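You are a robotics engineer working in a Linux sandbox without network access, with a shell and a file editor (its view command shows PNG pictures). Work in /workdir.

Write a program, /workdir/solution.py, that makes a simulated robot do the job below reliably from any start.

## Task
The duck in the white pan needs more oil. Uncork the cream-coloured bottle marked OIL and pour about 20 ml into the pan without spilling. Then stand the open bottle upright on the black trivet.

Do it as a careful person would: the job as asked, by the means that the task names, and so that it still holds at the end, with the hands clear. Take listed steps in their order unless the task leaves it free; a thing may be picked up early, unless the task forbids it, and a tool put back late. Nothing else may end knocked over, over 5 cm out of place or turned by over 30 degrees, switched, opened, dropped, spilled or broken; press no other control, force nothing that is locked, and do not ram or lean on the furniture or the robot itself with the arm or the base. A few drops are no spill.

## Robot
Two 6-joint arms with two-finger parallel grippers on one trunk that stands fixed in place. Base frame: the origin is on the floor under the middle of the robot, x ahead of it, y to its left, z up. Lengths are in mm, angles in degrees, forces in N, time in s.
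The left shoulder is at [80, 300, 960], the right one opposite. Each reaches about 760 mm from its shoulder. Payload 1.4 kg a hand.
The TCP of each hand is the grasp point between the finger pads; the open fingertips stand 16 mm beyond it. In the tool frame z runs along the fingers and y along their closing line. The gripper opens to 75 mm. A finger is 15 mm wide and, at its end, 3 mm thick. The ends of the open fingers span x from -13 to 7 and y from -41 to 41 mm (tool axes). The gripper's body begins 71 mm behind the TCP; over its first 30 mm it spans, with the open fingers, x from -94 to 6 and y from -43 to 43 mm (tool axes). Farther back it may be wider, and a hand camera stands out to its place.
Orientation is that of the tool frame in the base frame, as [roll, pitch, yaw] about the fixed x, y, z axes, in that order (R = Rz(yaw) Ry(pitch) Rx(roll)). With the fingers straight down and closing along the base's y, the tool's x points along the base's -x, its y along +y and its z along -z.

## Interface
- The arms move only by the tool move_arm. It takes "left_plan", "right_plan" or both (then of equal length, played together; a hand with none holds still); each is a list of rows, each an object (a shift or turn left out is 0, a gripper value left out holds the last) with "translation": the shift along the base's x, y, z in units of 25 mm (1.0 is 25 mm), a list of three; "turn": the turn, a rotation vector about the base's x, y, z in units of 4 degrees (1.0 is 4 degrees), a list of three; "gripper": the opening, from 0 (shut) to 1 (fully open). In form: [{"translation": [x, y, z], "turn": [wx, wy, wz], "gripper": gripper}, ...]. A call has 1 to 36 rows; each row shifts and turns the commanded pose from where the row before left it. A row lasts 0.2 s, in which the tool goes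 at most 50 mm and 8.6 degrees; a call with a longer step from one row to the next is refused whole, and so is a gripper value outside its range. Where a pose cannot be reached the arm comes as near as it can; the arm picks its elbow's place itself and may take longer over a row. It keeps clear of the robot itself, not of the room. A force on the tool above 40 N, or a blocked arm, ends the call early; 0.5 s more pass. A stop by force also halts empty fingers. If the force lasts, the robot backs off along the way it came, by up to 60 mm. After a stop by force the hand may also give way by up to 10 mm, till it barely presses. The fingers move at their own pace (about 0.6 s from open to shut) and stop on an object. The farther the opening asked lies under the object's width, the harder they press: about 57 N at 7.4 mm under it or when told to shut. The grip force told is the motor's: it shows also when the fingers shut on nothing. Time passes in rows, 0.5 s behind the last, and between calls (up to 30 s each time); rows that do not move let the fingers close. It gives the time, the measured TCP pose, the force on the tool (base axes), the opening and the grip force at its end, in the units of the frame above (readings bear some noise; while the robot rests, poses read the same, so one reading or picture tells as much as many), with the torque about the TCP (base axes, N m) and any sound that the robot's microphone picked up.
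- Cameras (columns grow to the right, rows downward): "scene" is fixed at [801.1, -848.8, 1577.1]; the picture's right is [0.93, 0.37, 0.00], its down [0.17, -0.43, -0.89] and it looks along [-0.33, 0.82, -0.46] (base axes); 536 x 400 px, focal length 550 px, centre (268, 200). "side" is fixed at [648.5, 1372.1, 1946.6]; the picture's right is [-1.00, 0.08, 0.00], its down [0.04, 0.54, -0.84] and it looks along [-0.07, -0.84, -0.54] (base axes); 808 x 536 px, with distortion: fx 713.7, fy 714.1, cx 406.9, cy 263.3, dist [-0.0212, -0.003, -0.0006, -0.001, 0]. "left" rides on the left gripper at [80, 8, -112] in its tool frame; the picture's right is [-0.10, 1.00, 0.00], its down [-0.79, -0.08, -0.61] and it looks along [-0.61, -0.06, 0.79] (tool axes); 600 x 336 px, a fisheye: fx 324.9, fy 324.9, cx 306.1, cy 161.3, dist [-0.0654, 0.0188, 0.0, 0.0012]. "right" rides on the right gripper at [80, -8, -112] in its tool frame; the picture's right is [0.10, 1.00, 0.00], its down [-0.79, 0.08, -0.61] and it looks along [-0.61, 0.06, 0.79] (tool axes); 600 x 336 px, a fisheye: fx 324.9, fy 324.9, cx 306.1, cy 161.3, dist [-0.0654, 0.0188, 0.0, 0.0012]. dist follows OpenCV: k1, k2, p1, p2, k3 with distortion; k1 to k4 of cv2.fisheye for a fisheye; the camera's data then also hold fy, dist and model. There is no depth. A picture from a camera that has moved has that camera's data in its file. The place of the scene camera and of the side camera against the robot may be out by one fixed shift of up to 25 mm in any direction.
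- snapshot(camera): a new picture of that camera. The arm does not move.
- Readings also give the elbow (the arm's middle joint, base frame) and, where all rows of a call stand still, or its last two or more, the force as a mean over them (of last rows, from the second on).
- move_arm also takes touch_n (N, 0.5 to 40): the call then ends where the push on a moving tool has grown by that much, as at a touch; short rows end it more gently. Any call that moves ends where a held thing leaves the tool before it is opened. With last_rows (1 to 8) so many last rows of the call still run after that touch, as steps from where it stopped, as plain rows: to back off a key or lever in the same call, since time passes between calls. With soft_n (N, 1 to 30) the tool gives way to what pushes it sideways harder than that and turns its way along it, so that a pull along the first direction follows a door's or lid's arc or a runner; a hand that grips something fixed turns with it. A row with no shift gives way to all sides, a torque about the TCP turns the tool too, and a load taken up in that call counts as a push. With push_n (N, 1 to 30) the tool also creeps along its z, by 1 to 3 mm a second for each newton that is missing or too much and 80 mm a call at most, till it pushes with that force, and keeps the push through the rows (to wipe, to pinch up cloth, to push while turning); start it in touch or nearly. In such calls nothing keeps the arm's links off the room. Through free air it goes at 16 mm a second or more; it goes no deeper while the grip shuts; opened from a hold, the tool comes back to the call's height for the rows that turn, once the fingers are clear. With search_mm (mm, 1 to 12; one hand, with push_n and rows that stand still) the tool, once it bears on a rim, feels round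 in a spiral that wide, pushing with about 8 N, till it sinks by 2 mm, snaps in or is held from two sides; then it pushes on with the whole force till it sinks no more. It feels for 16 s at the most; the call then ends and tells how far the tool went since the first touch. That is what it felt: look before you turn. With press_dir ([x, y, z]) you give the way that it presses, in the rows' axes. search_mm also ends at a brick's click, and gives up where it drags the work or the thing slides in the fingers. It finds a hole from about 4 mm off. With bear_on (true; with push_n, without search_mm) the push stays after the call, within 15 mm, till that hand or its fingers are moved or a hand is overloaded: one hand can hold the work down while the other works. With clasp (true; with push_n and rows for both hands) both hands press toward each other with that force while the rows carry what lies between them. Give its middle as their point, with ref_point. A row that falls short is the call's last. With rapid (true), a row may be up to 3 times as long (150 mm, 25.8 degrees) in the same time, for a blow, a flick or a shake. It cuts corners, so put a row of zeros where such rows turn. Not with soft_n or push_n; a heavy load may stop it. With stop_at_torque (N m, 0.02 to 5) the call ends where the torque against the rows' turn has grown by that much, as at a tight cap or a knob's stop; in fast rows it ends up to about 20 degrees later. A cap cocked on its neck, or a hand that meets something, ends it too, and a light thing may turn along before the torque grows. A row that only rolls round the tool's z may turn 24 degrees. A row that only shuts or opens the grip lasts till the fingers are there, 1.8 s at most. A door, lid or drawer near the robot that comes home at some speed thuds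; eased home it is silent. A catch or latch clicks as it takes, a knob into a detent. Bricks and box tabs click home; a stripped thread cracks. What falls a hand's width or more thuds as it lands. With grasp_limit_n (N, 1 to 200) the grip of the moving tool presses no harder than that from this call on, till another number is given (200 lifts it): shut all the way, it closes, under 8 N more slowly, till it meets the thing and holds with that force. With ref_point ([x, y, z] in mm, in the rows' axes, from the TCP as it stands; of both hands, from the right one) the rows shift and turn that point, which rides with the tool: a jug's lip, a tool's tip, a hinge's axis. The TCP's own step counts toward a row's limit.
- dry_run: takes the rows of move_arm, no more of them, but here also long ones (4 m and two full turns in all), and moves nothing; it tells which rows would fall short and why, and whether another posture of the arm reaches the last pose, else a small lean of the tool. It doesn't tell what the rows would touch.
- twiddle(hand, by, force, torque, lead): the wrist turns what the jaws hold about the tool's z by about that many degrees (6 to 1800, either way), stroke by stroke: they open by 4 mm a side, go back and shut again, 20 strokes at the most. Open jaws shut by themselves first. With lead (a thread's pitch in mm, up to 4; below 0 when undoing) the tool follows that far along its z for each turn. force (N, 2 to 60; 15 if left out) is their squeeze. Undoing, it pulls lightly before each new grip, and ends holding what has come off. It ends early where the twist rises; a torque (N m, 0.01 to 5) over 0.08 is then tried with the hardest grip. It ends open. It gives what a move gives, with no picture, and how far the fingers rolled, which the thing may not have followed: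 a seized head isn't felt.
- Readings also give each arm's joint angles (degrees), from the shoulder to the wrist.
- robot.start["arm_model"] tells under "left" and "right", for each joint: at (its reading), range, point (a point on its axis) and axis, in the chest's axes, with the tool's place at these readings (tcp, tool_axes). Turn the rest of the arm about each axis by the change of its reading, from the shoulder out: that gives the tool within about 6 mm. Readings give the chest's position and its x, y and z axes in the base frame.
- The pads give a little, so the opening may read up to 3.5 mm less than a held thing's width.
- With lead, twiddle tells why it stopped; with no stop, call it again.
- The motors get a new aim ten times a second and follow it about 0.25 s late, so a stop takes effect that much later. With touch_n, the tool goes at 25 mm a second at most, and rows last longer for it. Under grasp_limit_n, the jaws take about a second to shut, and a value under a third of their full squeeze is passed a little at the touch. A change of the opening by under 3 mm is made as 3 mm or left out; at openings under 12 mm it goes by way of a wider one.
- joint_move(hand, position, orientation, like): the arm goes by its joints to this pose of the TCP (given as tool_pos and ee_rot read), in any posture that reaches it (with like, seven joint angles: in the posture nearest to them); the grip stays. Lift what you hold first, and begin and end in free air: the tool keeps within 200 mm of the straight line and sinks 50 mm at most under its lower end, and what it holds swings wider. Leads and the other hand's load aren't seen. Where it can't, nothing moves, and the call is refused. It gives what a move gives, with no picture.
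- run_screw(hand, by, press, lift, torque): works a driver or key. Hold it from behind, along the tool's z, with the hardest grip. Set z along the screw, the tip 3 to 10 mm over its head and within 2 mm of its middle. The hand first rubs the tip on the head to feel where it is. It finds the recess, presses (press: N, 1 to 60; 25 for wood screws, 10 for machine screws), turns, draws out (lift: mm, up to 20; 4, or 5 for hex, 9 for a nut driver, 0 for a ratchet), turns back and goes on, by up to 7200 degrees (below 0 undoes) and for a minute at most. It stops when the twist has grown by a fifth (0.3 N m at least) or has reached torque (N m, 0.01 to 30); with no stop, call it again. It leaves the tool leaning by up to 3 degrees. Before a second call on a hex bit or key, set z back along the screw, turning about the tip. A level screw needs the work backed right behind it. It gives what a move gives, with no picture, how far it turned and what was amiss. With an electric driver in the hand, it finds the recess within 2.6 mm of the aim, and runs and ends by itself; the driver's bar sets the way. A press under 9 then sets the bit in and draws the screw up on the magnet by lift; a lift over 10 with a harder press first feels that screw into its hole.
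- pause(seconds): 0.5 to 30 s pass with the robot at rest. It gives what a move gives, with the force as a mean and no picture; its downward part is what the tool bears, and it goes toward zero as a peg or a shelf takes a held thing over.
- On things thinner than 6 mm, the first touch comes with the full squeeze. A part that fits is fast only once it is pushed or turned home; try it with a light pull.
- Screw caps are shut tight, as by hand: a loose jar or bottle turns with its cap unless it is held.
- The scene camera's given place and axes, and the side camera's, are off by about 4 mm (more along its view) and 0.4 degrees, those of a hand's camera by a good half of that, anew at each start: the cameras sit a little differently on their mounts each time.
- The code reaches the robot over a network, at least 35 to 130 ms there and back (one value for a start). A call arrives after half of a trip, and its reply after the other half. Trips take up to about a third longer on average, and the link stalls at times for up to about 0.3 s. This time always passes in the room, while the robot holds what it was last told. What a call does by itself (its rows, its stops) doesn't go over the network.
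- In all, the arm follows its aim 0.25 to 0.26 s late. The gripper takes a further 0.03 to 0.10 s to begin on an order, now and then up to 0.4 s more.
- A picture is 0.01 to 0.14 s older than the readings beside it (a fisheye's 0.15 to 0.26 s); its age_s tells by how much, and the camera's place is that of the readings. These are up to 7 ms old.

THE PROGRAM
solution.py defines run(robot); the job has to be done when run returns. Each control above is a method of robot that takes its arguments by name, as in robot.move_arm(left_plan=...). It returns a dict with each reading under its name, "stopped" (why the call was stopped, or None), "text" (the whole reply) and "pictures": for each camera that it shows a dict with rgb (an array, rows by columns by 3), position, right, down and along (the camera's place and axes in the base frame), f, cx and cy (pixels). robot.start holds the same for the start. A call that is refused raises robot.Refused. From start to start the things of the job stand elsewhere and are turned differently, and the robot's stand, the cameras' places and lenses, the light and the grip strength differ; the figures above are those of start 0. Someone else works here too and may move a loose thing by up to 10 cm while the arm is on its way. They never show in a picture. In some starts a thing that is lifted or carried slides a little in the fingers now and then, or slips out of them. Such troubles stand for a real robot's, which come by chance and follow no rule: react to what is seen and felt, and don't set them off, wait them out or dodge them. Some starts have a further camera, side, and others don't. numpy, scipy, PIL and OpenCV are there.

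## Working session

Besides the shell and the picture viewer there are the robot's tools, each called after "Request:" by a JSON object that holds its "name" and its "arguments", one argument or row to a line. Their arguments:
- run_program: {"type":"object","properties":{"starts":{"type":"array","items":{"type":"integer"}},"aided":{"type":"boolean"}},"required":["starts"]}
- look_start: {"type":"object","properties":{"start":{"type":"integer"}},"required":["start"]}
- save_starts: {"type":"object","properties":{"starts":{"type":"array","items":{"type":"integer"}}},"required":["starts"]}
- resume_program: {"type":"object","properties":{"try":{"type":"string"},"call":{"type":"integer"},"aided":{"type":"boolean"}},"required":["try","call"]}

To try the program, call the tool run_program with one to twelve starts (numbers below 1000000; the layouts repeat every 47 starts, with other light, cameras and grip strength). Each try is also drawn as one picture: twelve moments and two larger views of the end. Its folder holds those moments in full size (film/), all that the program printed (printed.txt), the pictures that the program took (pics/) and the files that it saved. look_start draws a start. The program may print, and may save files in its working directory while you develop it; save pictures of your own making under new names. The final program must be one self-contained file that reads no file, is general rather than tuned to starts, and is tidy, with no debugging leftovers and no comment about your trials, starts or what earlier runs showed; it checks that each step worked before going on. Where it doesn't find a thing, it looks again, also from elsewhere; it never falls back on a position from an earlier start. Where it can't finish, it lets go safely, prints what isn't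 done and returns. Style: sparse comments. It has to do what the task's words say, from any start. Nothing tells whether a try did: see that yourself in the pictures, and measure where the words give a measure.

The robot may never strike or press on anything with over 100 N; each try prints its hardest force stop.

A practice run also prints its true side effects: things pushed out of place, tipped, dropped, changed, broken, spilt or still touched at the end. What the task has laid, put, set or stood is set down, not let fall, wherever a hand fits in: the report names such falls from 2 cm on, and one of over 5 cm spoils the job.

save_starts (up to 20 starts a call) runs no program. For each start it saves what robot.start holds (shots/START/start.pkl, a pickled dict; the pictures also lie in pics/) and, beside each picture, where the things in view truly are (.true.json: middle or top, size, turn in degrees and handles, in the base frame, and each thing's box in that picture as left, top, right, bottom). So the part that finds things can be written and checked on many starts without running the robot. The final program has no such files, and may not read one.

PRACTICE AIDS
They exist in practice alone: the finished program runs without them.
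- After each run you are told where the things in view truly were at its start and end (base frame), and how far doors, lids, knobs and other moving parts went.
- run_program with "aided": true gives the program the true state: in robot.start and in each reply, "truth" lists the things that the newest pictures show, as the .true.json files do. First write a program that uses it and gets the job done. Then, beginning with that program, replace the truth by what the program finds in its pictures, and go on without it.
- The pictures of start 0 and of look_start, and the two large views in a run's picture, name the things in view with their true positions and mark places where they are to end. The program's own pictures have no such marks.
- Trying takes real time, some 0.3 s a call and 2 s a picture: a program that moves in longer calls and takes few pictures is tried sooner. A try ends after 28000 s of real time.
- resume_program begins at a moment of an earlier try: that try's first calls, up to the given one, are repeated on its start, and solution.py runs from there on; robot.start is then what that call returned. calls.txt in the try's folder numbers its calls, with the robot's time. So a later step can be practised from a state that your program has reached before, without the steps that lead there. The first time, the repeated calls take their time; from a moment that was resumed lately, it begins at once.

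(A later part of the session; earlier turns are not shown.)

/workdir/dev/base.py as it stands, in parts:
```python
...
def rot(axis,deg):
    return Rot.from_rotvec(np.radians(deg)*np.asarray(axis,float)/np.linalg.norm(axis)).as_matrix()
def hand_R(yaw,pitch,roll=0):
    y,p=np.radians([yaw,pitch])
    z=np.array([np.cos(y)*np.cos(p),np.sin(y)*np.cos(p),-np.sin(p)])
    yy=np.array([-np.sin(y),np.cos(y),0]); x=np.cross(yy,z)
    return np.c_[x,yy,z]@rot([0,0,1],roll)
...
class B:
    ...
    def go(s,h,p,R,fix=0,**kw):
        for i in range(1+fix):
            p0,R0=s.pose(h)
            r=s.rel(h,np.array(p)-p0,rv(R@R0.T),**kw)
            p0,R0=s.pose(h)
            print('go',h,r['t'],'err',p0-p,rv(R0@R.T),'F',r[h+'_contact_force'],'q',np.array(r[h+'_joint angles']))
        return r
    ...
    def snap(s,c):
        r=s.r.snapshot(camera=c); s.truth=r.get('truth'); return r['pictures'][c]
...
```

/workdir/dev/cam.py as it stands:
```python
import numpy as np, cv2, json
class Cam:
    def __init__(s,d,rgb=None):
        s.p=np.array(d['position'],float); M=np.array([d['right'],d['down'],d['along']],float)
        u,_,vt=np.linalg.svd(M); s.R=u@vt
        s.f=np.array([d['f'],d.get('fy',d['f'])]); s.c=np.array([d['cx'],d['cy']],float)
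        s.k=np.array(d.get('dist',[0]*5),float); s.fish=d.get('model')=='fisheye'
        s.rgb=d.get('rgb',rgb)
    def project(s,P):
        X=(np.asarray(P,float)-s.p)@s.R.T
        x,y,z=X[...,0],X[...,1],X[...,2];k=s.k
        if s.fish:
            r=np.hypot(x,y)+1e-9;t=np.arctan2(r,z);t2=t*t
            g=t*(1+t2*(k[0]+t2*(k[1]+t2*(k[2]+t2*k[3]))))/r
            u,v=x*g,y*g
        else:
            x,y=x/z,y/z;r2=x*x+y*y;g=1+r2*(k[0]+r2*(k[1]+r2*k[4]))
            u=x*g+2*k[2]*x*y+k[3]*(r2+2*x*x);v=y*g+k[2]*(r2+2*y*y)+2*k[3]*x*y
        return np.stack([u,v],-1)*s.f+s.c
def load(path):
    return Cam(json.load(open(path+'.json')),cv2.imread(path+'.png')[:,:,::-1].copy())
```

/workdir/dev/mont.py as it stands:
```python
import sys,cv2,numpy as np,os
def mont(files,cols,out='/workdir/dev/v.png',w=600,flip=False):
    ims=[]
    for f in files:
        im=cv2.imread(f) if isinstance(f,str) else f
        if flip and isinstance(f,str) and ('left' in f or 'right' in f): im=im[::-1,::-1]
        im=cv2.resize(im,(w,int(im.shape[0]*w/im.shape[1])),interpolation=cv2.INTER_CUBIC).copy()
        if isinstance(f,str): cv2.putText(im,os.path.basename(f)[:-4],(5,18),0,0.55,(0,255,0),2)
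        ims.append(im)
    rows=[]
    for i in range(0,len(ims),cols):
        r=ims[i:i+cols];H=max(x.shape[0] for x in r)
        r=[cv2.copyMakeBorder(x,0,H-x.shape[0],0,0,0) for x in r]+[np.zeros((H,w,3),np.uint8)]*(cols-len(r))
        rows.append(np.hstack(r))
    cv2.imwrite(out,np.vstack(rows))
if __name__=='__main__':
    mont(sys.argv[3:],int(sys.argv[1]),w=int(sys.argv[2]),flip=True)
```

Request:
{"name": "run_program", "arguments": {
  "starts": [1],
  "aided": true
}}

```text
start 1: the program ran to its end; ended at 49 s after 50 calls; force stops 0; side effects: oil is still touched; oil/cap is still touched; picture: runs/008_start1/film.png
truly, at the start (base frame, mm): oil bottle middle [414.0, -125.0, 976.0], turned -96.0 degrees; shallow casserole pan middle [770.0, -110.0, 934.0], turned -90.0 degrees; trivet top [418.0, 130.0, 918.0], turned 164.0 degrees; trivet middle [418.0, 130.0, 909.0], turned 164.0 degrees; cork stopper middle [414.0, -125.0, 1055.0], turned -96.0 degrees; top drawer unit drawer middle [640.0, 350.0, 777.0], slid to 0.0 (shut 0.0, open 635.0); steel mixing bowl middle [715.0, 400.0, 950.0], turned -90.0 degrees; slotted turner middle [758.0, 217.0, 916.0], turned -2.0 degrees; hob power key middle [624.0, 10.0, 905.0], slid to -0.0 (shut 0.0, open 2.0)
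truly, at the end (base frame, mm): oil bottle middle [446.0, -40.0, 979.0], turned -34.0 degrees; shallow casserole pan middle [770.0, -110.0, 934.0], turned -90.0 degrees; trivet top [418.0, 130.0, 918.0], turned 164.0 degrees; cork stopper middle [444.0, -47.0, 1119.0], turned -34.0 degrees; trivet middle [418.0, 130.0, 909.0], turned 164.0 degrees; minus key middle [624.0, -35.0, 905.0], slid to -0.0 (shut 0.0, open 2.0); plus key middle [624.0, -75.0, 905.0], slid to -0.0 (shut 0.0, open 2.0); hob power key middle [624.0, 10.0, 905.0], slid to -0.0 (shut 0.0, open 2.0); left zone key middle [624.0, -140.0, 905.0], slid to -0.0 (shut 0.0, open 2.0); duck piece middle [668.0, -46.0, 924.0], turned -90.0 degrees; duck piece middle [665.0, -136.0, 921.0], turned -90.0 degrees; middle zone key middle [624.0, -195.0, 905.0], slid to -0.0 (shut 0.0, open 2.0); duck piece middle [691.0, -44.0, 920.0], turned -90.0 degrees; duck piece middle [685.0, -107.0, 919.0], turned -90.0 degrees; duck piece middle [698.0, -7.0, 924.0], turned -90.0 degrees; duck piece middle [706.0, -34.0, 920.0], turned -90.0 degrees
truly, parts that move: top drawer unit drawer slides from 0 (shut) to 635 (open) mm: 0 at the start, 0 to 0 on the way, 0 at the end; hob power key slides from 0 (shut) to 2 (open) mm: -0 at the start, -0 to -0 on the way, -0 at the end; right zone key slides from 0 (shut) to 2 (open) mm: -0 at the start, -0 to -0 on the way, -0 at the end; middle zone key slides from 0 (shut) to 2 (open) mm: -0 at the start, -0 to -0 on the way, -0 at the end; left zone key slides from 0 (shut) to 2 (open) mm: -0 at the start, -0 to -0 on the way, -0 at the end; plus key slides from 0 (shut) to 2 (open) mm: -0 at the start, -0 to -0 on the way, -0 at the end; minus key slides from 0 (shut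) to 2 (open) mm: -0 at the start, -0 to -0 on the way, -0 at the end
448.5, -41.5, 986.6] [-151.0, 83.4, -94.3] F [-1.9, 0.7, 4.1] T [-0.2, 0.32, -0.04] gap 48.4 51.8 q [ 22.9   8.4   0.  136.2 -47.6  56.6  -7.1]
 left 44.0 [437.9, -35.6, 1065.2] [-178.8, 48.8, 126.4] F [-3.4, 3.8, -10.8] T [-0.04, -0.27, 0.0] gap 24.6 51.4 q [ 38.4  20.2   0.   72.1  40.1  77.4 -10.2]
 right 44.0 [448.4, -40.9, 988.3] [-147.4, 83.6, -90.6] F [-2.3, 0.2, 4.7] T [-0.24, 0.29, -0.04] gap 48.4 52.1 q [ 22.9   8.4   0.  136.2 -48.1  56.5  -7.1]
 left 44.8 [438.1, -34.7, 1068.0] [-178.8, 48.1, 126.3] F [-4.7, 4.7, -11.3] T [-0.06, -0.3, -0.06] gap 24.6 52.2 q [ 38.3  20.9   0.   70.1  42.2  77.5 -10.5]
 right 44.8 [448.9, -40.4, 990.8] [-141.8, 83.8, -84.9] F [-1.6, -0.6, 4.8] T [-0.25, 0.34, -0.03] gap 48.4 51.7 q [ 22.9   8.4   0.  136.2 -48.8  56.4  -7.1]
 left 45.7 [437.9, -34.0, 1070.6] [-178.9, 47.2, 126.2] F [-7.9, 6.5, -14.6] T [-0.02, -0.36, -0.08] gap 24.6 52.2 q [ 38.3  21.8   0.   67.8  44.5  77.6 -10.7]
 right 45.7 [449.4, -39.8, 993.3] [-136.3, 84.0, -79.4] F [-1.2, -0.1, 4.3] T [-0.28, 0.43, 0.0] gap 48.4 51.7 q [ 22.9   8.4   0.  136.2 -49.4  56.3  -7. ]
 left 46.5 [437.8, -33.4, 1073.6] [-179.0, 46.6, 126.2] F [-5.2, 4.2, -12.5] T [0.02, -0.41, -0.06] gap 24.6 51.8 q [ 38.3  22.4   0.   65.8  46.4  77.8 -10.8]
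 right 46.5 [449.7, -39.3, 995.9] [-130.1, 84.2, -73.2] F [-2.2, 0.5, 3.3] T [-0.21, 0.36, 0.02] gap 48.4 51.9 q [ 22.9   8.4   0.  136.2 -50.1  56.2  -6.9]
 left 47.2 [437.3, -32.9, 1076.2] [-178.9, 46.0, 126.3] F [-1.4, 2.4, -11.4] T [0.01, -0.39, -0.05] gap 24.6 52.1 q [ 38.4  23.2   0.   63.6  48.4  78.  -10.8]
 right 47.2 [450.4, -39.0, 998.1] [-125.2, 84.3, -68.3] F [-1.1, -0.6, 3.0] T [-0.21, 0.34, 0.03] gap 48.4 52.0 q [ 22.9   8.4   0.  136.1 -50.6  56.2  -6.8]
 left 48.1 [437.9, -32.1, 1080.4] [-179.2, 45.4, 126.1] F [5.9, -4.1, -4.9] T [0.16, -0.18, -0.03] gap 24.6 51.2 q [ 38.4  24.1   0.   61.   50.7  78.2 -11.1]
 right 48.1 [451.2, -38.4, 1001.7] [-116.9, 84.4, -60.0] F [-1.6, -0.3, 4.0] T [-0.23, 0.29, 0.02] gap 48.3 52.0 q [ 23.    8.4   0.  136.  -51.3  56.1  -6.7]
   ! None ['heard: pop']
 left 48.9 [443.6, -40.4, 1122.1] [179.9, 52.2, 125.3] F [2.0, -1.2, -0.4] T [0.1, 0.02, 0.01] gap 24.6 51.9 q [ 38.3  23.1   0.   56.6  49.2  77.3 -10.2]
 right 48.9 [449.4, -41.0, 986.7] [-147.5, 83.6, -90.9] F [-1.0, 0.3, 4.3] T [-1.12, 0.82, -0.12] gap 48.3 51.7 q [ 22.9   8.7   0.  136.2 -48.5  56.7  -7. ]
   TRUE [('oil bottle', [446.0, -40.0, 979.0], -34.0, 5), ('cork stopper', [444.0, -47.0, 1119.0], -34.0, 13)]
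```

```bash
cd /workdir; D=$(ls -d runs/* | tail -1); sed -n 8,50p $D/printed.txt|cut -c1-170; python3 dev/mont.py 3 600 $(ls $D/pics/*.png | grep -v /000_ | tail -6)
```

```text
go right 10.6 err [1.2 0.4 1. ] [-0.1  0.   0.1] F [-1.6, -2.5, -0.3] q [ 42.4  -4.3   0.  142.  -30.1 136.9  13.1]
grip right 12.4 [419.9, -125.8, 983.9] [178.2, 78.3, 172.4] F [-1.1, -1.3, -0.3] T [0.07, -0.03, 0.03] gap 48.4 51.7 q [ 42.5  -4.2   0.  141.9 -30.4 136.9  13.1]
go right 13.5 err [ -4.5  -4.8 -20.1] [-2.8  3.2  0. ] F [0.5, -0.3, -6.1] q [ 42.4  -6.7   0.  139.7 -21.1 136.9  13.2]
go right 14.7 err [ 0.1 -0.3 -4.7] [-0.6  0.7  0.2] F [0.6, 0.0, -7.0] q [ 42.4  -7.3   0.  138.8 -22.8 136.9  13.2]
lifted right 14.7 [418.3, -127.8, 1001.4] [-176.8, 77.3, 177.3] F [0.6, 0.0, -7.0] T [0.04, -0.01, -0.04] gap 48.4 52.1 q [ 42.4  -7.3   0.  138.8 -22.8 136.9  13.2]
go right 17.8 err [-3.5  1.7  2.5] [ 3.5  5.3 -1.1] F [-6.0, -2.0, -1.8] q [ 22.7   1.5   0.  131.8 -28.8  58.2  -1.2]
go right 18.8 err [ 0.7 -0.4 -0.1] [-0.2  0.5  0.5] F [-2.7, -1.1, 0.3] q [ 22.7   1.9   0.  131.7 -28.9  58.   -7.6]
station right 18.8 [440.7, -50.4, 1001.0] [178.6, 77.6, -125.9] F [-2.7, -1.1, 0.3] T [0.0, 0.14, 0.02] gap 48.4 52.4 q [ 22.7   1.9   0.  131.7 -28.9  58.   -7.6]
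down right 19.6 [443.0, -49.5, 1000.3] [-179.9, 78.2, -124.4] F [-0.3, 0.8, -0.1] T [-0.04, 0.11, -0.01] gap 48.4 51.7 q [ 22.7   2.5   0.  131.8 -30.4  58.   -7.5]
down right 20.3 [443.3, -49.8, 995.1] [-179.8, 78.2, -124.4] F [0.9, 0.9, -0.3] T [-0.05, 0.12, -0.06] gap 48.4 51.7 q [ 22.7   3.3   0.  132.5 -31.8  58.   -7.5]
down right 21.1 [443.5, -49.4, 989.3] [-179.8, 78.2, -124.3] F [0.9, 0.7, 0.5] T [-0.02, 0.15, -0.03] gap 48.4 52.8 q [ 22.7   4.1   0.  133.1 -33.2  58.   -7.5]
down right 21.8 [443.3, -49.1, 986.2] [-178.5, 78.6, -123.1] F [0.4, 1.3, 1.6] T [-0.04, 0.15, 0.0] gap 48.4 52.2 q [ 22.7   4.6   0.  133.9 -35.   58.   -7.5]
down right 22.6 [445.3, -48.4, 985.8] [-174.6, 79.7, -119.2] F [-1.0, 0.1, 2.2] T [-0.02, 0.16, -0.01] gap 48.4 51.8 q [ 22.7   5.4   0.  134.5 -37.7  58.   -7.5]
down right 23.3 [446.5, -47.1, 986.1] [-171.0, 80.6, -115.5] F [-1.3, 0.3, 3.4] T [-0.15, 0.26, -0.06] gap 48.4 52.3 q [ 22.8   5.9   0.  134.9 -39.9  58.   -7.4]
down right 24.1 [447.7, -46.4, 985.6] [-165.7, 81.5, -110.1] F [-2.2, -1.3, 4.3] T [-0.23, 0.3, -0.06] gap 48.4 51.6 q [ 22.7   6.7   0.  135.4 -42.4  57.7  -7.3]
down right 24.8 [449.4, -45.2, 985.9] [-160.1, 82.4, -104.4] F [-1.3, -1.0, 4.3] T [-0.25, 0.34, -0.03] gap 48.4 52.4 q [ 22.7   7.6   0.  135.7 -44.7  57.5  -7.2]
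down right 25.6 [450.3, -44.0, 985.7] [-153.0, 83.0, -97.1] F [-1.3, 0.4, 5.5] T [-0.13, 0.3, -0.06] gap 48.4 52.3 q [ 22.7   8.3   0.  136.1 -47.   57.3  -7.2]
go left 29.5 err [1.6 2.3 3.9] [-0.1 -0.1  0.7] F [1.8, -0.6, 2.2] q [ 33.4   1.5   0.   95.8  29.4  73.  -12.3]
go left 30.5 err [0.8 0.4 1.4] [-0.2 -0.2  0.2] F [-0.4, -0.3, 1.1] q [ 33.6   1.5   0.   96.5  28.6  72.7 -12.4]
cork [ 441.9  -45.2 1056.9] guess [ 450.3  -44.  1062.7] q 0.92 dist 214.6
   TRUE [('oil bottle', [448.0, -43.0, 978.0], -35.0, 5), ('cork stopper', [441.0, -43.0, 1057.0], -35.0, 5)]
go left 32.3 err [-5.   2.2 -3.9] [ 0.6  0.2 -0.6] F [-4.0, 4.2, -0.6] q [ 37.3   8.5   0.   93.2  25.3  75.3 -11. ]
go left 33.3 err [ 1.3 -2.9 -0.9] [-0.2 -0.1 -0.2] F [-1.4, 1.9, -1.3] q [ 37.3   9.7   0.   91.7  24.8  75.3 -10.4]
cork [ 442.4  -42.1 1057.5] guess [ 441.9  -45.2 1056.9] q 0.95 dist 167.2
go left 34.9 err [1.1 0.3 1.3] [-0.5 -0.5 -0.4] F [-3.6, 3.6, -2.4] q [ 37.9  15.8   0.   83.2  26.6  75.8 -10.1]
go left 35.9 err [-0.7  0.  -0.2] [0.2 0.2 0.1] F [-3.1, 2.8, -2.9] q [38.3 16.2  0.  82.4 27.8 76.5 -9.7]
go left 36.8 err [-0.4  0.1  0. ] [0.2 0.1 0.2] F [-0.9, 1.6, -0.3] q [38.2 16.2  0.  82.4 27.8 76.5 -9.7]
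cork [ 441.7  -41.5 1058.8] guess [ 442.4  -42.1 1057.5] q 0.95 dist 138.6
   TRUE [('oil bottle', [448.0, -43.0, 978.0], -35.0, 5), ('cork stopper', [441.0, -44.0, 1057.0], -35.0, 5)]
grip left 38.7 [441.8, -40.1, 1060.6] [179.8, 54.8, 125.2] F [-4.1, 3.6, 0.6] T [-0.05, -0.11, -0.03] gap 24.6 52.1 q [38.2 16.2  0.  82.4 27.8 76.7 -9.7]
   TRUE [('oil bottle', [448.0, -43.0, 978.0], -35.0, 5), ('cork stopper', [441.0, -44.0, 1057.0], -35.0, 5)]
 left 39.5 [441.6, -40.1, 1060.9] [-179.8, 54.1, 125.5] F [-4.3, 3.9, -2.5] T [-0.14, -0.16, -0.01] gap 24.6 51.3 q [38.2 16.7  0.  81.2 29.1 76.7 -9.7]
 right 39.5 [450.3, -44.2, 985.8] [-152.8, 83.2, -96.9] F [-1.7, -1.3, 5.3] T [-0.19, 0.4, -0.04] gap 48.4 52.0 q [ 22.7   8.4   0.  136.2 -47.3  57.2  -7.1]
 left 40.3 [441.1, -39.8, 1061.3] [-179.5, 53.2, 125.8] F [-3.7, 3.1, -4.0] T [-0.11, -0.18, -0.05] gap 24.6 51.8 q [38.3 17.3  0.  79.8 30.8 76.8 -9.7]
 right 40.3 [450.0, -43.9, 985.8] [-152.6, 83.2, -96.6] F [-0.2, -0.2, 3.2] T [-0.16, 0.29, 0.02] gap 48.4 52.3 q [ 22.7   8.4   0.  136.2 -47.4  57.1  -7.1]
 left 41.0 [441.1, -39.4, 1061.6] [-179.2, 52.4, 126.0] F [-4.0, 3.3, -5.1] T [-0.04, -0.19, 0.0] gap 24.6 51.8 q [38.2 17.9  0.  78.3 32.5 76.8 -9.8]
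 right 41.0 [449.9, -43.8, 985.8] [-152.6, 83.2, -96.6] F [-1.6, -0.4, 4.7] T [-0.19, 0.3, -0.05] gap 48.4 52.5 q [ 22.7   8.4   0.  136.2 -47.4  57.   -7.1]
 left 41.8 [440.3, -38.2, 1061.7] [-178.9, 51.4, 126.3] F [-3.1, 2.4, -4.9] T [-0.09, -0.24, 0.01] gap 24.6 52.0 q [38.2 18.5  0.  76.9 34.4 76.8 -9.9]
 right 41.8 [449.6, -43.3, 985.8] [-152.6, 83.2, -96.4] F [-0.9, -0.4, 3.5] T [-0.15, 0.36, -0.1] gap 48.4 52.2 q [ 22.8   8.4   0.  136.2 -47.4  56.9  -7.1]
 left 42.5 [439.8, -37.0, 1062.1] [-178.6, 50.3, 126.6] F [-5.3, 4.3, -5.9] T [-0.04, -0.19, -0.01] gap 24.6 52.3 q [38.2 19.1  0.  75.3 36.5 77.  -9.9]
 right 42.5 [448.6, -42.4, 985.9] [-152.7, 83.2, -96.3] F [-2.3, -0.9, 5.0] T [-0.22, 0.22, -0.09] gap 48.4 52.6 q [ 22.8   8.4   0.  136.2 -47.4  56.7  -7.1]
 left 43.3 [438.5, -36.2, 1063.1] [-178.5, 49.4, 126.6] F [-4.8, 3.8, -7.4] T [-0.04, -0.26, 0.02] gap 24.6 52.4 q [ 38.2  19.7   0.   73.6  38.5  77.1 -10.1]
 right 43.3 [448.5, -41.5, 986.6] [-151.0, 83.4, -94.3] F [-1.9, 0.7, 4.1] T [-0.2, 0.32, -0.04] gap 48.4 51.8 q [ 22.9   8.4   0.  136.2 -47.6  56.6  -7.1]
```

View /workdir/dev/v.png

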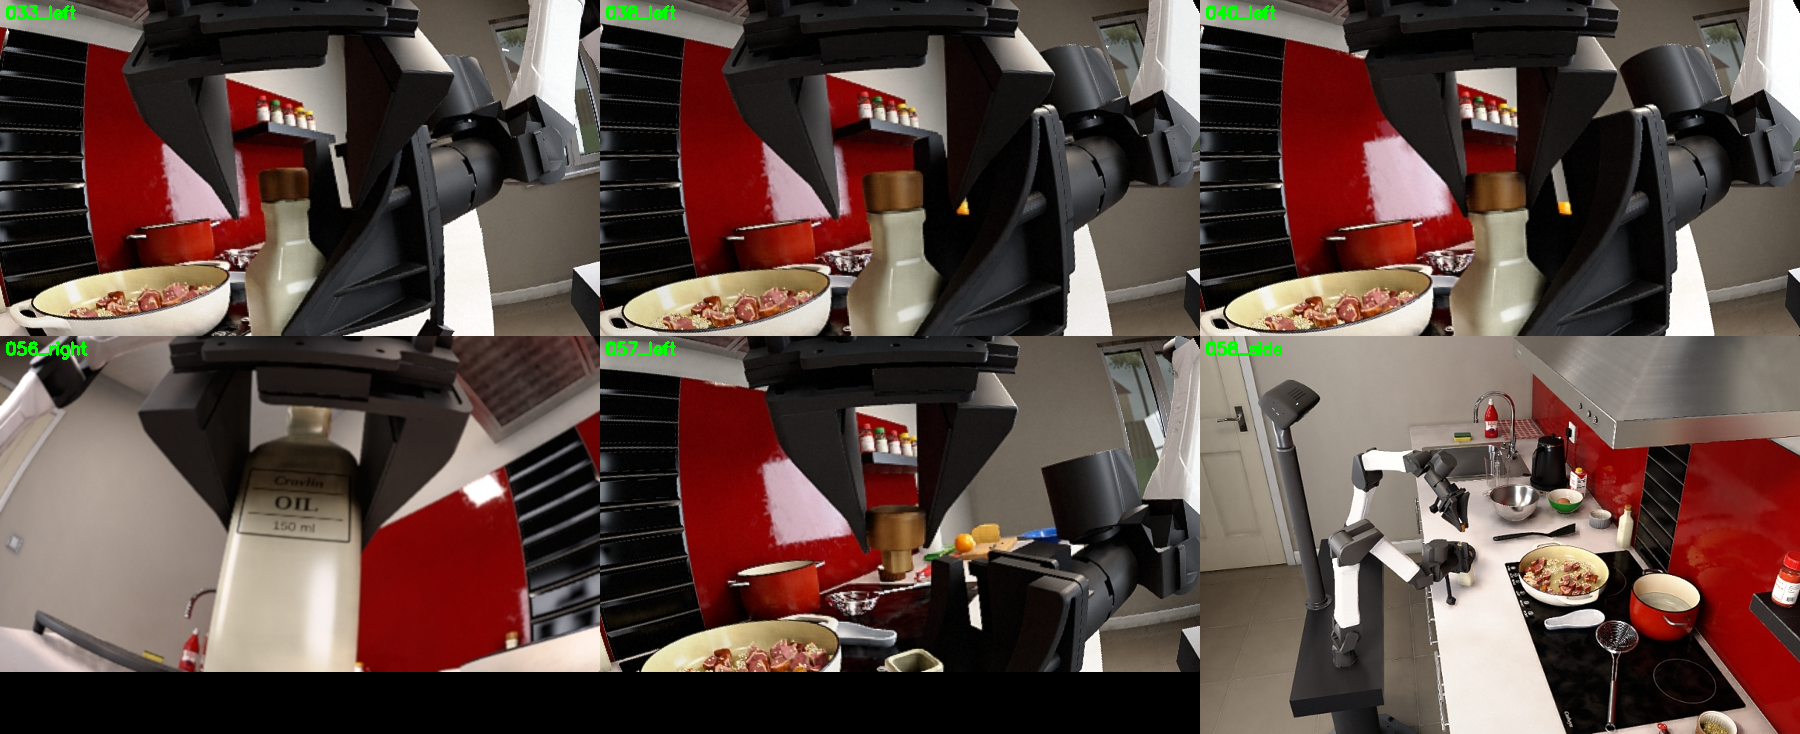

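```bash
cd /workdir; tail -5 runs/008_start1/calls.txt
cat dev/base.py dev/cam.py dev/quick.py - > solution.py <<'E'
def run(robot):
    b=B(robot)
    def tr(): print('   TRUE',[t for t in b.truth if t['name'] in('oil bottle',) or 'oil' in t['name'] or 'liq' in str(t)])
    b.go('left',[420,100,1130],hand_R(-40,30))
    h='right'
    p,R=b.pose(h); b.go(h,p+[0,0,60],hand_R(55,12),mm=10,fix=1)
    lip=np.array([720,-125,1060.]); yaw=22
    hd=np.array([np.cos(np.radians(yaw)),np.sin(np.radians(yaw)),0]); lf=np.array([-hd[1],hd[0],0])
    R0=hand_R(yaw,12); off=R0.T@(np.array([0,0,68])+9*lf)
    def pose(t):
        R=rot(hd,-t)@R0; return lip-R@off,R
    b.go(h,pose(0)[0]+[0,0,100],R0,mm=15)
    b.go(h,pose(40)[0]+[0,0,40],pose(40)[1],mm=10,deg=3,fix=1)
    RL=hand_R(-38,15,90)
    b.go('left',lip+[0,0,-15]-150*RL[:,2],RL,fix=1,hold=1)
    b.snap('left');tr();b.snap('side');b.snap('scene')
    b.go(h,*pose(50),mm=10,deg=2,fix=1); b.snap('left');tr()
    for t in range(54,90,3):
        b.go(h,*pose(t),mm=10,deg=2,hold=2); b.snap('left');print(t);tr()
    b.snap('side');b.snap('scene');b.snap('right')
    b.go(h,pose(40)[0]+[0,0,40],pose(40)[1],mm=10,deg=5)
    b.snap('left');print(b.truth)
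E
```

```text
46 48.1 s move_arm
47 48.9 s move_arm
48 48.9 s snapshot
49 48.9 s snapshot
50 49.0 s snapshot
```

Request:
{"name": "resume_program", "arguments": {
  "try": "008_start1",
  "call": 47,
  "aided": true
}}

```text
start 1: the program ran to its end; ended at 90 s after 43 calls; force stops 0; side effects: oil tipped; oil is still touched; oil/cap is still touched; picture: runs/009_start1/film.png
truly, at the start (base frame, mm): oil bottle middle [414.0, -125.0, 976.0], turned -96.0 degrees; shallow casserole pan middle [770.0, -110.0, 934.0], turned -90.0 degrees; trivet top [418.0, 130.0, 918.0], turned 164.0 degrees; trivet middle [418.0, 130.0, 909.0], turned 164.0 degrees; cork stopper middle [414.0, -125.0, 1055.0], turned -96.0 degrees; top drawer unit drawer middle [640.0, 350.0, 777.0], slid to 0.0 (shut 0.0, open 635.0); steel mixing bowl middle [715.0, 400.0, 950.0], turned -90.0 degrees; slotted turner middle [758.0, 217.0, 916.0], turned -2.0 degrees; hob power key middle [624.0, 10.0, 905.0], slid to -0.0 (shut 0.0, open 2.0)
truly, at the end (base frame, mm): oil bottle middle [730.0, -175.0, 1027.0], turned -70.0 degrees; shallow casserole pan middle [770.0, -110.0, 934.0], turned -90.0 degrees; trivet top [418.0, 130.0, 918.0], turned 164.0 degrees; cork stopper middle [606.0, -39.0, 1097.0], turned -85.0 degrees; duck piece middle [704.0, -170.0, 920.0], turned -90.0 degrees; duck piece middle [760.0, -199.0, 925.0], turned -90.0 degrees; duck piece middle [761.0, -170.0, 918.0], turned -90.0 degrees; duck piece middle [728.0, -194.0, 922.0], turned -90.0 degrees; duck piece middle [704.0, -208.0, 924.0], turned -90.0 degrees; duck piece middle [690.0, -154.0, 923.0], turned -90.0 degrees; duck piece middle [765.0, -142.0, 922.0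], turned -90.0 degrees; duck piece middle [680.0, -190.0, 921.0], turned -90.0 degrees; duck piece middle [720.0, -218.0, 921.0], turned -90.0 degrees; duck piece middle [709.0, -123.0, 918.0], turned -90.0 degrees; duck piece middle [788.0, -155.0, 924.0], turned -90.0 degrees; duck piece middle [774.0, -224.0, 924.0], turned -90.0 degrees
truly, parts that move: top drawer unit drawer slides from 0 (shut) to 635 (open) mm: 0 at the start, 0 to 0 on the way, 0 at the end; hob power key slides from 0 (shut) to 2 (open) mm: -0 at the start, -0 to -0 on the way, -0 at the end; right zone key slides from 0 (shut) to 2 (open) mm: -0 at the start, -0 to -0 on the way, -0 at the end; middle zone key slides from 0 (shut) to 2 (open) mm: -0 at the start, -0 to -0 on the way, -0 at the end; left zone key slides from 0 (shut) to 2 (open) mm: -0 at the start, -0 to -0 on the way, -0 at the end; plus key slides from 0 (shut) to 2 (open) mm: -0 at the start, -0 to -0 on the way, -0 at the end; minus key slides from 0 (shut) to 2 (open) mm: -0 at the start, -0 to -0 on the way, -0 at the end
9.0], 'size': [49.0, 43.0, 152.0], 'yaw': -90.0, 'tilt': 88, 'foot_top_z': [1041.0, 1097.0]}]
go right 90.3 err [ -4.5   2.  -19.7] [-2.2  2.6 -3.3] F [-3.7, 0.4, -5.9] q [ 14.2  45.8   0.   64.2  -7.8  93.5 -41.4]
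[{'name': 'oil bottle', 'centre': [730.0, -175.0, 1027.0], 'size': [49.0, 43.0, 152.0], 'yaw': -70.0, 'tilt': 43, 'foot_top_z': [952.0, 1101.0]}, {'name': 'shallow casserole pan', 'centre': [770.0, -110.0, 934.0], 'size': [374.0, 305.0, 58.0], 'yaw': -90.0, 'tilt': 0, 'foot_top_z': [905.0, 963.0], 'handles': [[778.0, -290.0, 958.0], [761.0, 70.0, 958.0]]}, {'name': 'trivet', 'top': [418.0, 130.0, 918.0], 'size': [122.0, 122.0], 'yaw': 164.0}, {'name': 'cork stopper', 'centre': [606.0, -39.0, 1097.0], 'size': [27.0, 27.0, 27.0], 'yaw': -85.0, 'tilt': 85, 'foot_top_z': [1081.0, 1114.0]}, {'name': 'duck piece', 'centre': [704.0, -170.0, 920.0], 'size': [34.0, 25.0, 20.0], 'yaw': -90.0, 'tilt': 0, 'foot_top_z': [910.0, 930.0]}, {'name': 'duck piece', 'centre': [760.0, -199.0, 925.0], 'size': [25.0, 27.0, 31.0], 'yaw': -90.0, 'tilt': 0, 'foot_top_z': [910.0, 941.0]}, {'name': 'duck piece', 'centre': [761.0, -170.0, 918.0], 'size': [34.0, 33.0, 17.0], 'yaw': -90.0, 'tilt': 0, 'foot_top_z': [910.0, 927.0]}, {'name': 'duck piece', 'centre': [728.0, -194.0, 922.0], 'size': [35.0, 25.0, 25.0], 'yaw': -90.0, 'tilt': 0, 'foot_top_z': [910.0, 935.0]}, {'name': 'duck piece', 'centre': [704.0, -208.0, 924.0], 'size': [35.0, 16.0, 29.0], 'yaw': -90.0, 'tilt': 0, 'foot_top_z': [910.0, 939.0]}, {'name': 'duck piece', 'centre': [690.0, -154.0, 923.0], 'size': [31.0, 25.0, 27.0], 'yaw': -90.0, 'tilt': 0, 'foot_top_z': [910.0, 937.0]}, {'name': 'duck piece', 'centre': [765.0, -142.0, 922.0], 'size': [31.0, 39.0, 25.0], 'yaw': -90.0, 'tilt': 0, 'foot_top_z': [910.0, 935.0]}, {'name': 'duck piece', 'centre': [680.0, -190.0, 921.0], 'size': [32.0, 19.0, 22.0], 'yaw': -90.0, 'tilt': 0, 'foot_top_z': [910.0, 932.0]}, {'name': 'duck piece', 'centre': [720.0, -218.0, 921.0], 'size': [23.0, 14.0, 22.0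], 'yaw': -90.0, 'tilt': 0, 'foot_top_z': [910.0, 932.0]}, {'name': 'duck piece', 'centre': [709.0, -123.0, 918.0], 'size': [22.0, 32.0, 16.0], 'yaw': -90.0, 'tilt': 0, 'foot_top_z': [910.0, 926.0]}, {'name': 'duck piece', 'centre': [788.0, -155.0, 924.0], 'size': [36.0, 30.0, 29.0], 'yaw': -90.0, 'tilt': 0, 'foot_top_z': [910.0, 939.0]}, {'name': 'duck piece', 'centre': [774.0, -224.0, 924.0], 'size': [22.0, 22.0, 28.0], 'yaw': -90.0, 'tilt': 0, 'foot_top_z': [910.0, 938.0]}]
```

```bash
cd /workdir; D=$(ls -d runs/* | tail -1); head -48 $D/printed.txt|cut -c1-190; python3 dev/mont.py 3 600 $(ls $D/pics/*.png | grep -v /000_ | tail -20 | grep left | head -15)
```

```text
go left 50.6 err [-1.4 -2.7 12.7] [-1.4 -1.7 -0.2] F [3.5, -1.5, 4.1] q [24.8 -8.2  0.  95.  31.9 76.5 -7.4]
go right 52.4 err [ -5.6  -9.9 -43.3] [-3.8  6.6 -1.1] F [-3.3, -2.6, -5.4] q [ 23.3   1.9   0.  124.5 -14.5  60.5  -7.9]
go right 53.9 err [ 1.9 -1.4 -6.5] [-0.8  0.7 -0.4] F [3.2, 0.6, -4.8] q [ 23.8   0.4   0.  122.7 -18.   60.1  -7.6]
go right 58.5 err [-1.3  7.1  6.7] [-1.6 -1.5  1. ] F [-14.9, -3.4, -7.8] q [12.6 46.3  0.  46.9  8.1 80.2 -4.1]
go right 61.6 err [ 1.1  3.5 -9.9] [0.6 1.9 2.7] F [7.0, 1.4, -0.8] q [ 12.1  46.    0.   62.5  -7.6  85.1 -40.4]
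go right 62.5 err [ 3.  -3.3 -6.3] [-0.1  0.8  0.2] F [6.9, 1.3, -0.8] q [ 12.2  46.    0.   62.7  -8.8  87.8 -40.9]
go left 66.9 err [-2.5  2.6  3.4] [ 0.1  1.1 -0.2] F [-4.4, 2.9, -1.2] q [ 34.5  30.2   0.   81.5  -5.8  86.2 -90.4]
go left 67.8 err [ 0.4 -0.7  6.7] [-0.5 -0.8 -0.3] F [-2.0, 0.4, 0.9] q [ 34.6  30.9   0.   81.5  -8.4  86.4 -91. ]
   TRUE [{'name': 'oil bottle', 'centre': [738.0, -181.0, 1039.0], 'size': [49.0, 43.0, 152.0], 'yaw': -69.0, 'tilt': 41, 'foot_top_z': [964.0, 1114.0]}]
go right 69.8 err [-0.6 -1.8  6.7] [ 0.2 -0.6  0.5] F [5.7, 1.1, -1.4] q [ 12.6  45.9   0.   70.8 -19.6  89.3 -50.7]
go right 70.7 err [-1.2 -0.5  5.7] [-0.2 -0.8  0.3] F [-2.8, -0.9, -3.3] q [ 12.8  45.9   0.   71.2 -20.2  89.8 -51. ]
   TRUE [{'name': 'oil bottle', 'centre': [737.0, -189.0, 1023.0], 'size': [49.0, 43.0, 152.0], 'yaw': -70.0, 'tilt': 51, 'foot_top_z': [955.0, 1091.0]}]
go right 72.1 err [-1.4  0.   1.9] [0.2 0.  0.2] F [-11.0, -3.1, -2.1] q [ 13.   46.1   0.   71.2 -20.3  90.5 -54.3]
54
   TRUE [{'name': 'oil bottle', 'centre': [738.0, -190.0, 1024.0], 'size': [49.0, 43.0, 152.0], 'yaw': -70.0, 'tilt': 55, 'foot_top_z': [959.0, 1089.0]}]
go right 73.5 err [-0.6 -0.4 -3.7] [-0.2  0.7  0.2] F [-6.4, -1.8, -2.7] q [ 13.   46.6   0.   71.1 -20.6  91.  -57.5]
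57
   TRUE [{'name': 'oil bottle', 'centre': [739.0, -193.0, 1022.0], 'size': [49.0, 43.0, 152.0], 'yaw': -69.0, 'tilt': 58, 'foot_top_z': [960.0, 1085.0]}]
go right 74.9 err [ 0.9  0.1 -1.8] [0.1 0.2 0.5] F [-6.3, -1.2, -2.5] q [ 13.   46.8   0.   71.1 -21.7  90.9 -60.3]
60
   TRUE [{'name': 'oil bottle', 'centre': [741.0, -194.0, 1028.0], 'size': [49.0, 43.0, 152.0], 'yaw': -69.0, 'tilt': 61, 'foot_top_z': [968.0, 1087.0]}]
go right 76.3 err [1.4 0.2 1.5] [-0.3 -0.4  0.4] F [-2.4, -0.3, -2.2] q [ 13.2  46.9   0.   70.9 -22.7  91.6 -63.7]
63
   TRUE [{'name': 'oil bottle', 'centre': [743.0, -195.0, 1035.0], 'size': [49.0, 43.0, 152.0], 'yaw': -70.0, 'tilt': 64, 'foot_top_z': [979.0, 1091.0]}]
go right 77.7 err [ 1.3 -0.   1.9] [ 0.1 -0.3  0.1] F [1.1, -0.7, -0.6] q [ 13.2  46.9   0.   71.  -23.2  92.1 -66.2]
66
   TRUE [{'name': 'oil bottle', 'centre': [743.0, -197.0, 1039.0], 'size': [49.0, 43.0, 152.0], 'yaw': -71.0, 'tilt': 67, 'foot_top_z': [986.0, 1093.0]}]
go right 79.1 err [ 0.9 -0.2 -0.9] [ 0.2 -0.   0.3] F [1.9, -0.5, -0.8] q [ 13.2  46.8   0.   71.6 -24.2  92.1 -69.1]
69
   TRUE [{'name': 'oil bottle', 'centre': [743.0, -198.0, 1041.0], 'size': [49.0, 43.0, 152.0], 'yaw': -71.0, 'tilt': 70, 'foot_top_z': [991.0, 1091.0]}]
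go right 80.5 err [ 0.6  0.  -0.7] [0.2 0.2 0.1] F [2.4, 0.8, -1.2] q [ 13.4  46.8   0.   71.7 -24.7  92.6 -72. ]
72
   TRUE [{'name': 'oil bottle', 'centre': [743.0, -199.0, 1045.0], 'size': [49.0, 43.0, 152.0], 'yaw': -70.0, 'tilt': 73, 'foot_top_z': [998.0, 1091.0]}]
go right 81.9 err [ 0.2 -0.2 -0.9] [-0.2 -0.   0.3] F [2.7, 0.2, -1.3] q [ 13.4  46.8   0.   72.2 -25.9  92.7 -75.4]
75
   TRUE [{'name': 'oil bottle', 'centre': [743.0, -200.0, 1049.0], 'size': [49.0, 43.0, 152.0], 'yaw': -71.0, 'tilt': 76, 'foot_top_z': [1006.0, 1091.0]}]
go right 83.3 err [0.4 0.  0.4] [-0.2 -0.1  0.2] F [0.4, -0.7, -1.1] q [ 13.5  46.8   0.   72.2 -26.5  93.1 -78.4]
78
   TRUE [{'name': 'oil bottle', 'centre': [743.0, -200.0, 1054.0], 'size': [49.0, 43.0, 152.0], 'yaw': -72.0, 'tilt': 79, 'foot_top_z': [1015.0, 1093.0]}]
go right 84.7 err [ 0.2  0.1 -0.4] [-0.   0.2  0.3] F [-0.1, -0.2, -1.8] q [ 13.5  46.8   0.   72.4 -27.2  93.1 -81.1]
81
   TRUE [{'name': 'oil bottle', 'centre': [743.0, -200.0, 1058.0], 'size': [49.0, 43.0, 152.0], 'yaw': -72.0, 'tilt': 82, 'foot_top_z': [1022.0, 1093.0]}]
go right 86.1 err [0.5 0.4 3.1] [ 0.1 -0.3  0.4] F [0.9, -0.2, -1.5] q [ 13.6  46.9   0.   72.5 -28.5  93.1 -84.1]
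84
   TRUE [{'name': 'oil bottle', 'centre': [743.0, -200.0, 1065.0], 'size': [49.0, 43.0, 152.0], 'yaw': -79.0, 'tilt': 85, 'foot_top_z': [1034.0, 1097.0]}]
go right 87.5 err [-0.1  0.2  2.3] [ 0.  -0.3  0.1] F [0.7, -0.6, -1.1] q [ 13.7  46.9   0.   72.8 -29.3  93.6 -87.1]
87
   TRUE [{'name': 'oil bottle', 'centre': [742.0, -200.0, 1069.0], 'size': [49.0, 43.0, 152.0], 'yaw': -90.0, 'tilt': 88, 'foot_top_z': [1041.0, 1097.0]}]
```

View /workdir/dev/v.png

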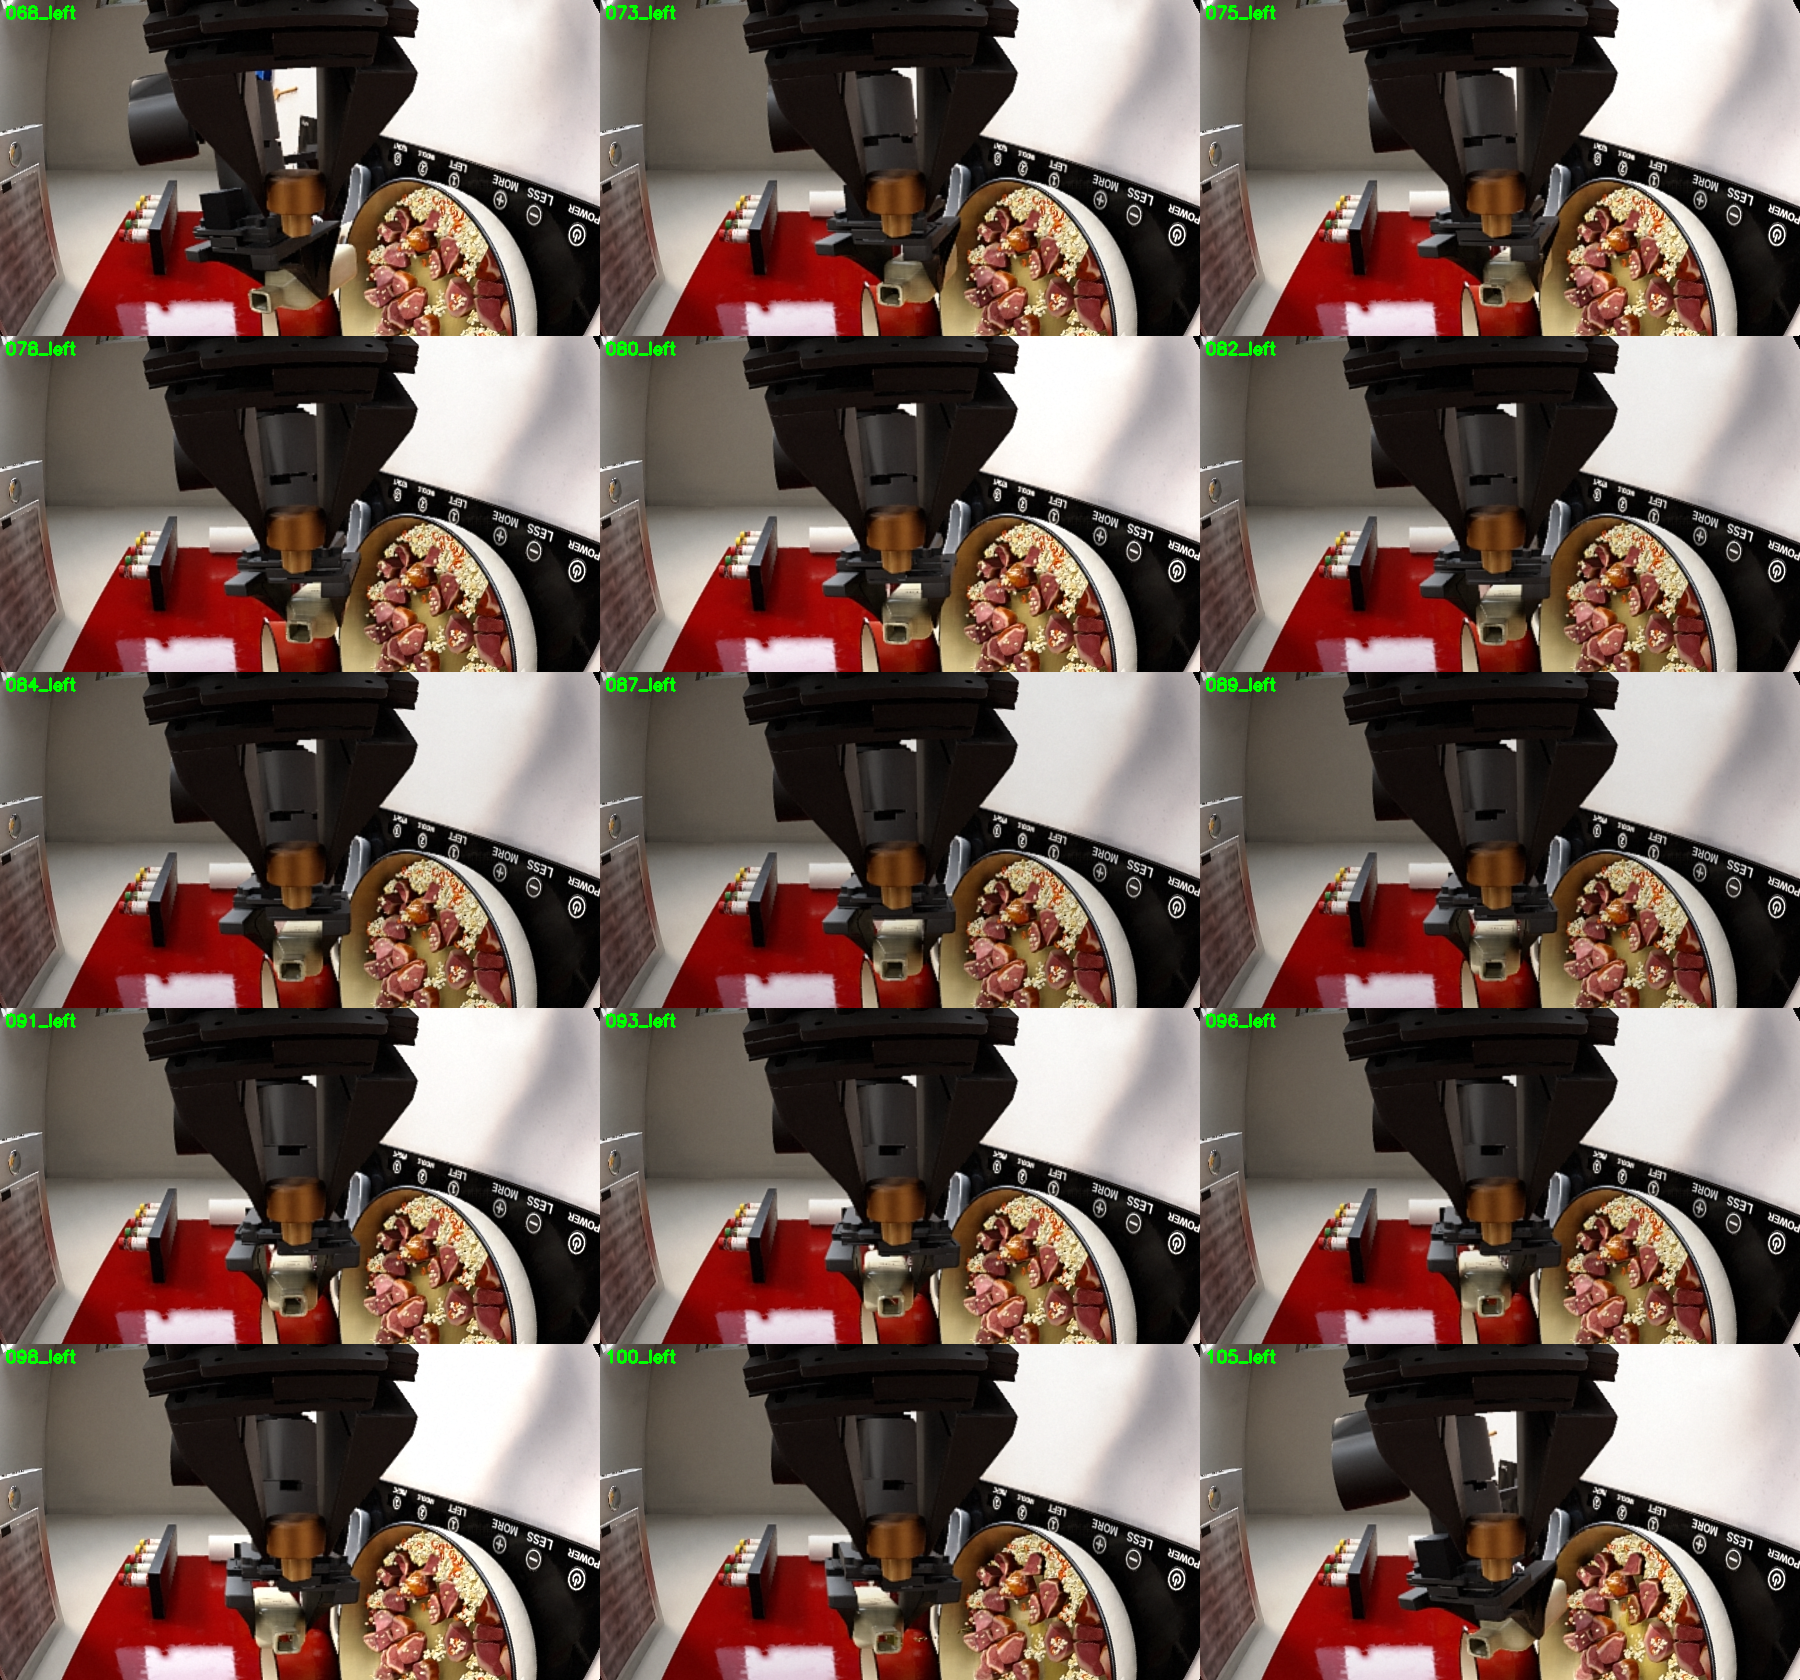

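```bash
cd /workdir; python3 - <<'E'
import cv2,numpy as np,sys
sys.path.insert(0,'dev'); from mont import mont
ims=[]
for n in ('091','093','096','098','100','105'):
    im=cv2.imread(f'runs/009_start1/pics/{n}_left.png')[::-1,::-1][256:336,250:460]
    ims.append(cv2.rotate(im,cv2.ROTATE_90_CLOCKWISE))
mont(ims,6,w=300)
E
ls runs/009_start1/pics | tail -12
```

```text
098_left.json
098_left.png
100_left.json
100_left.png
101_side.json
101_side.png
102_scene.json
102_scene.png
103_right.json
103_right.png
105_left.json
105_left.png
```

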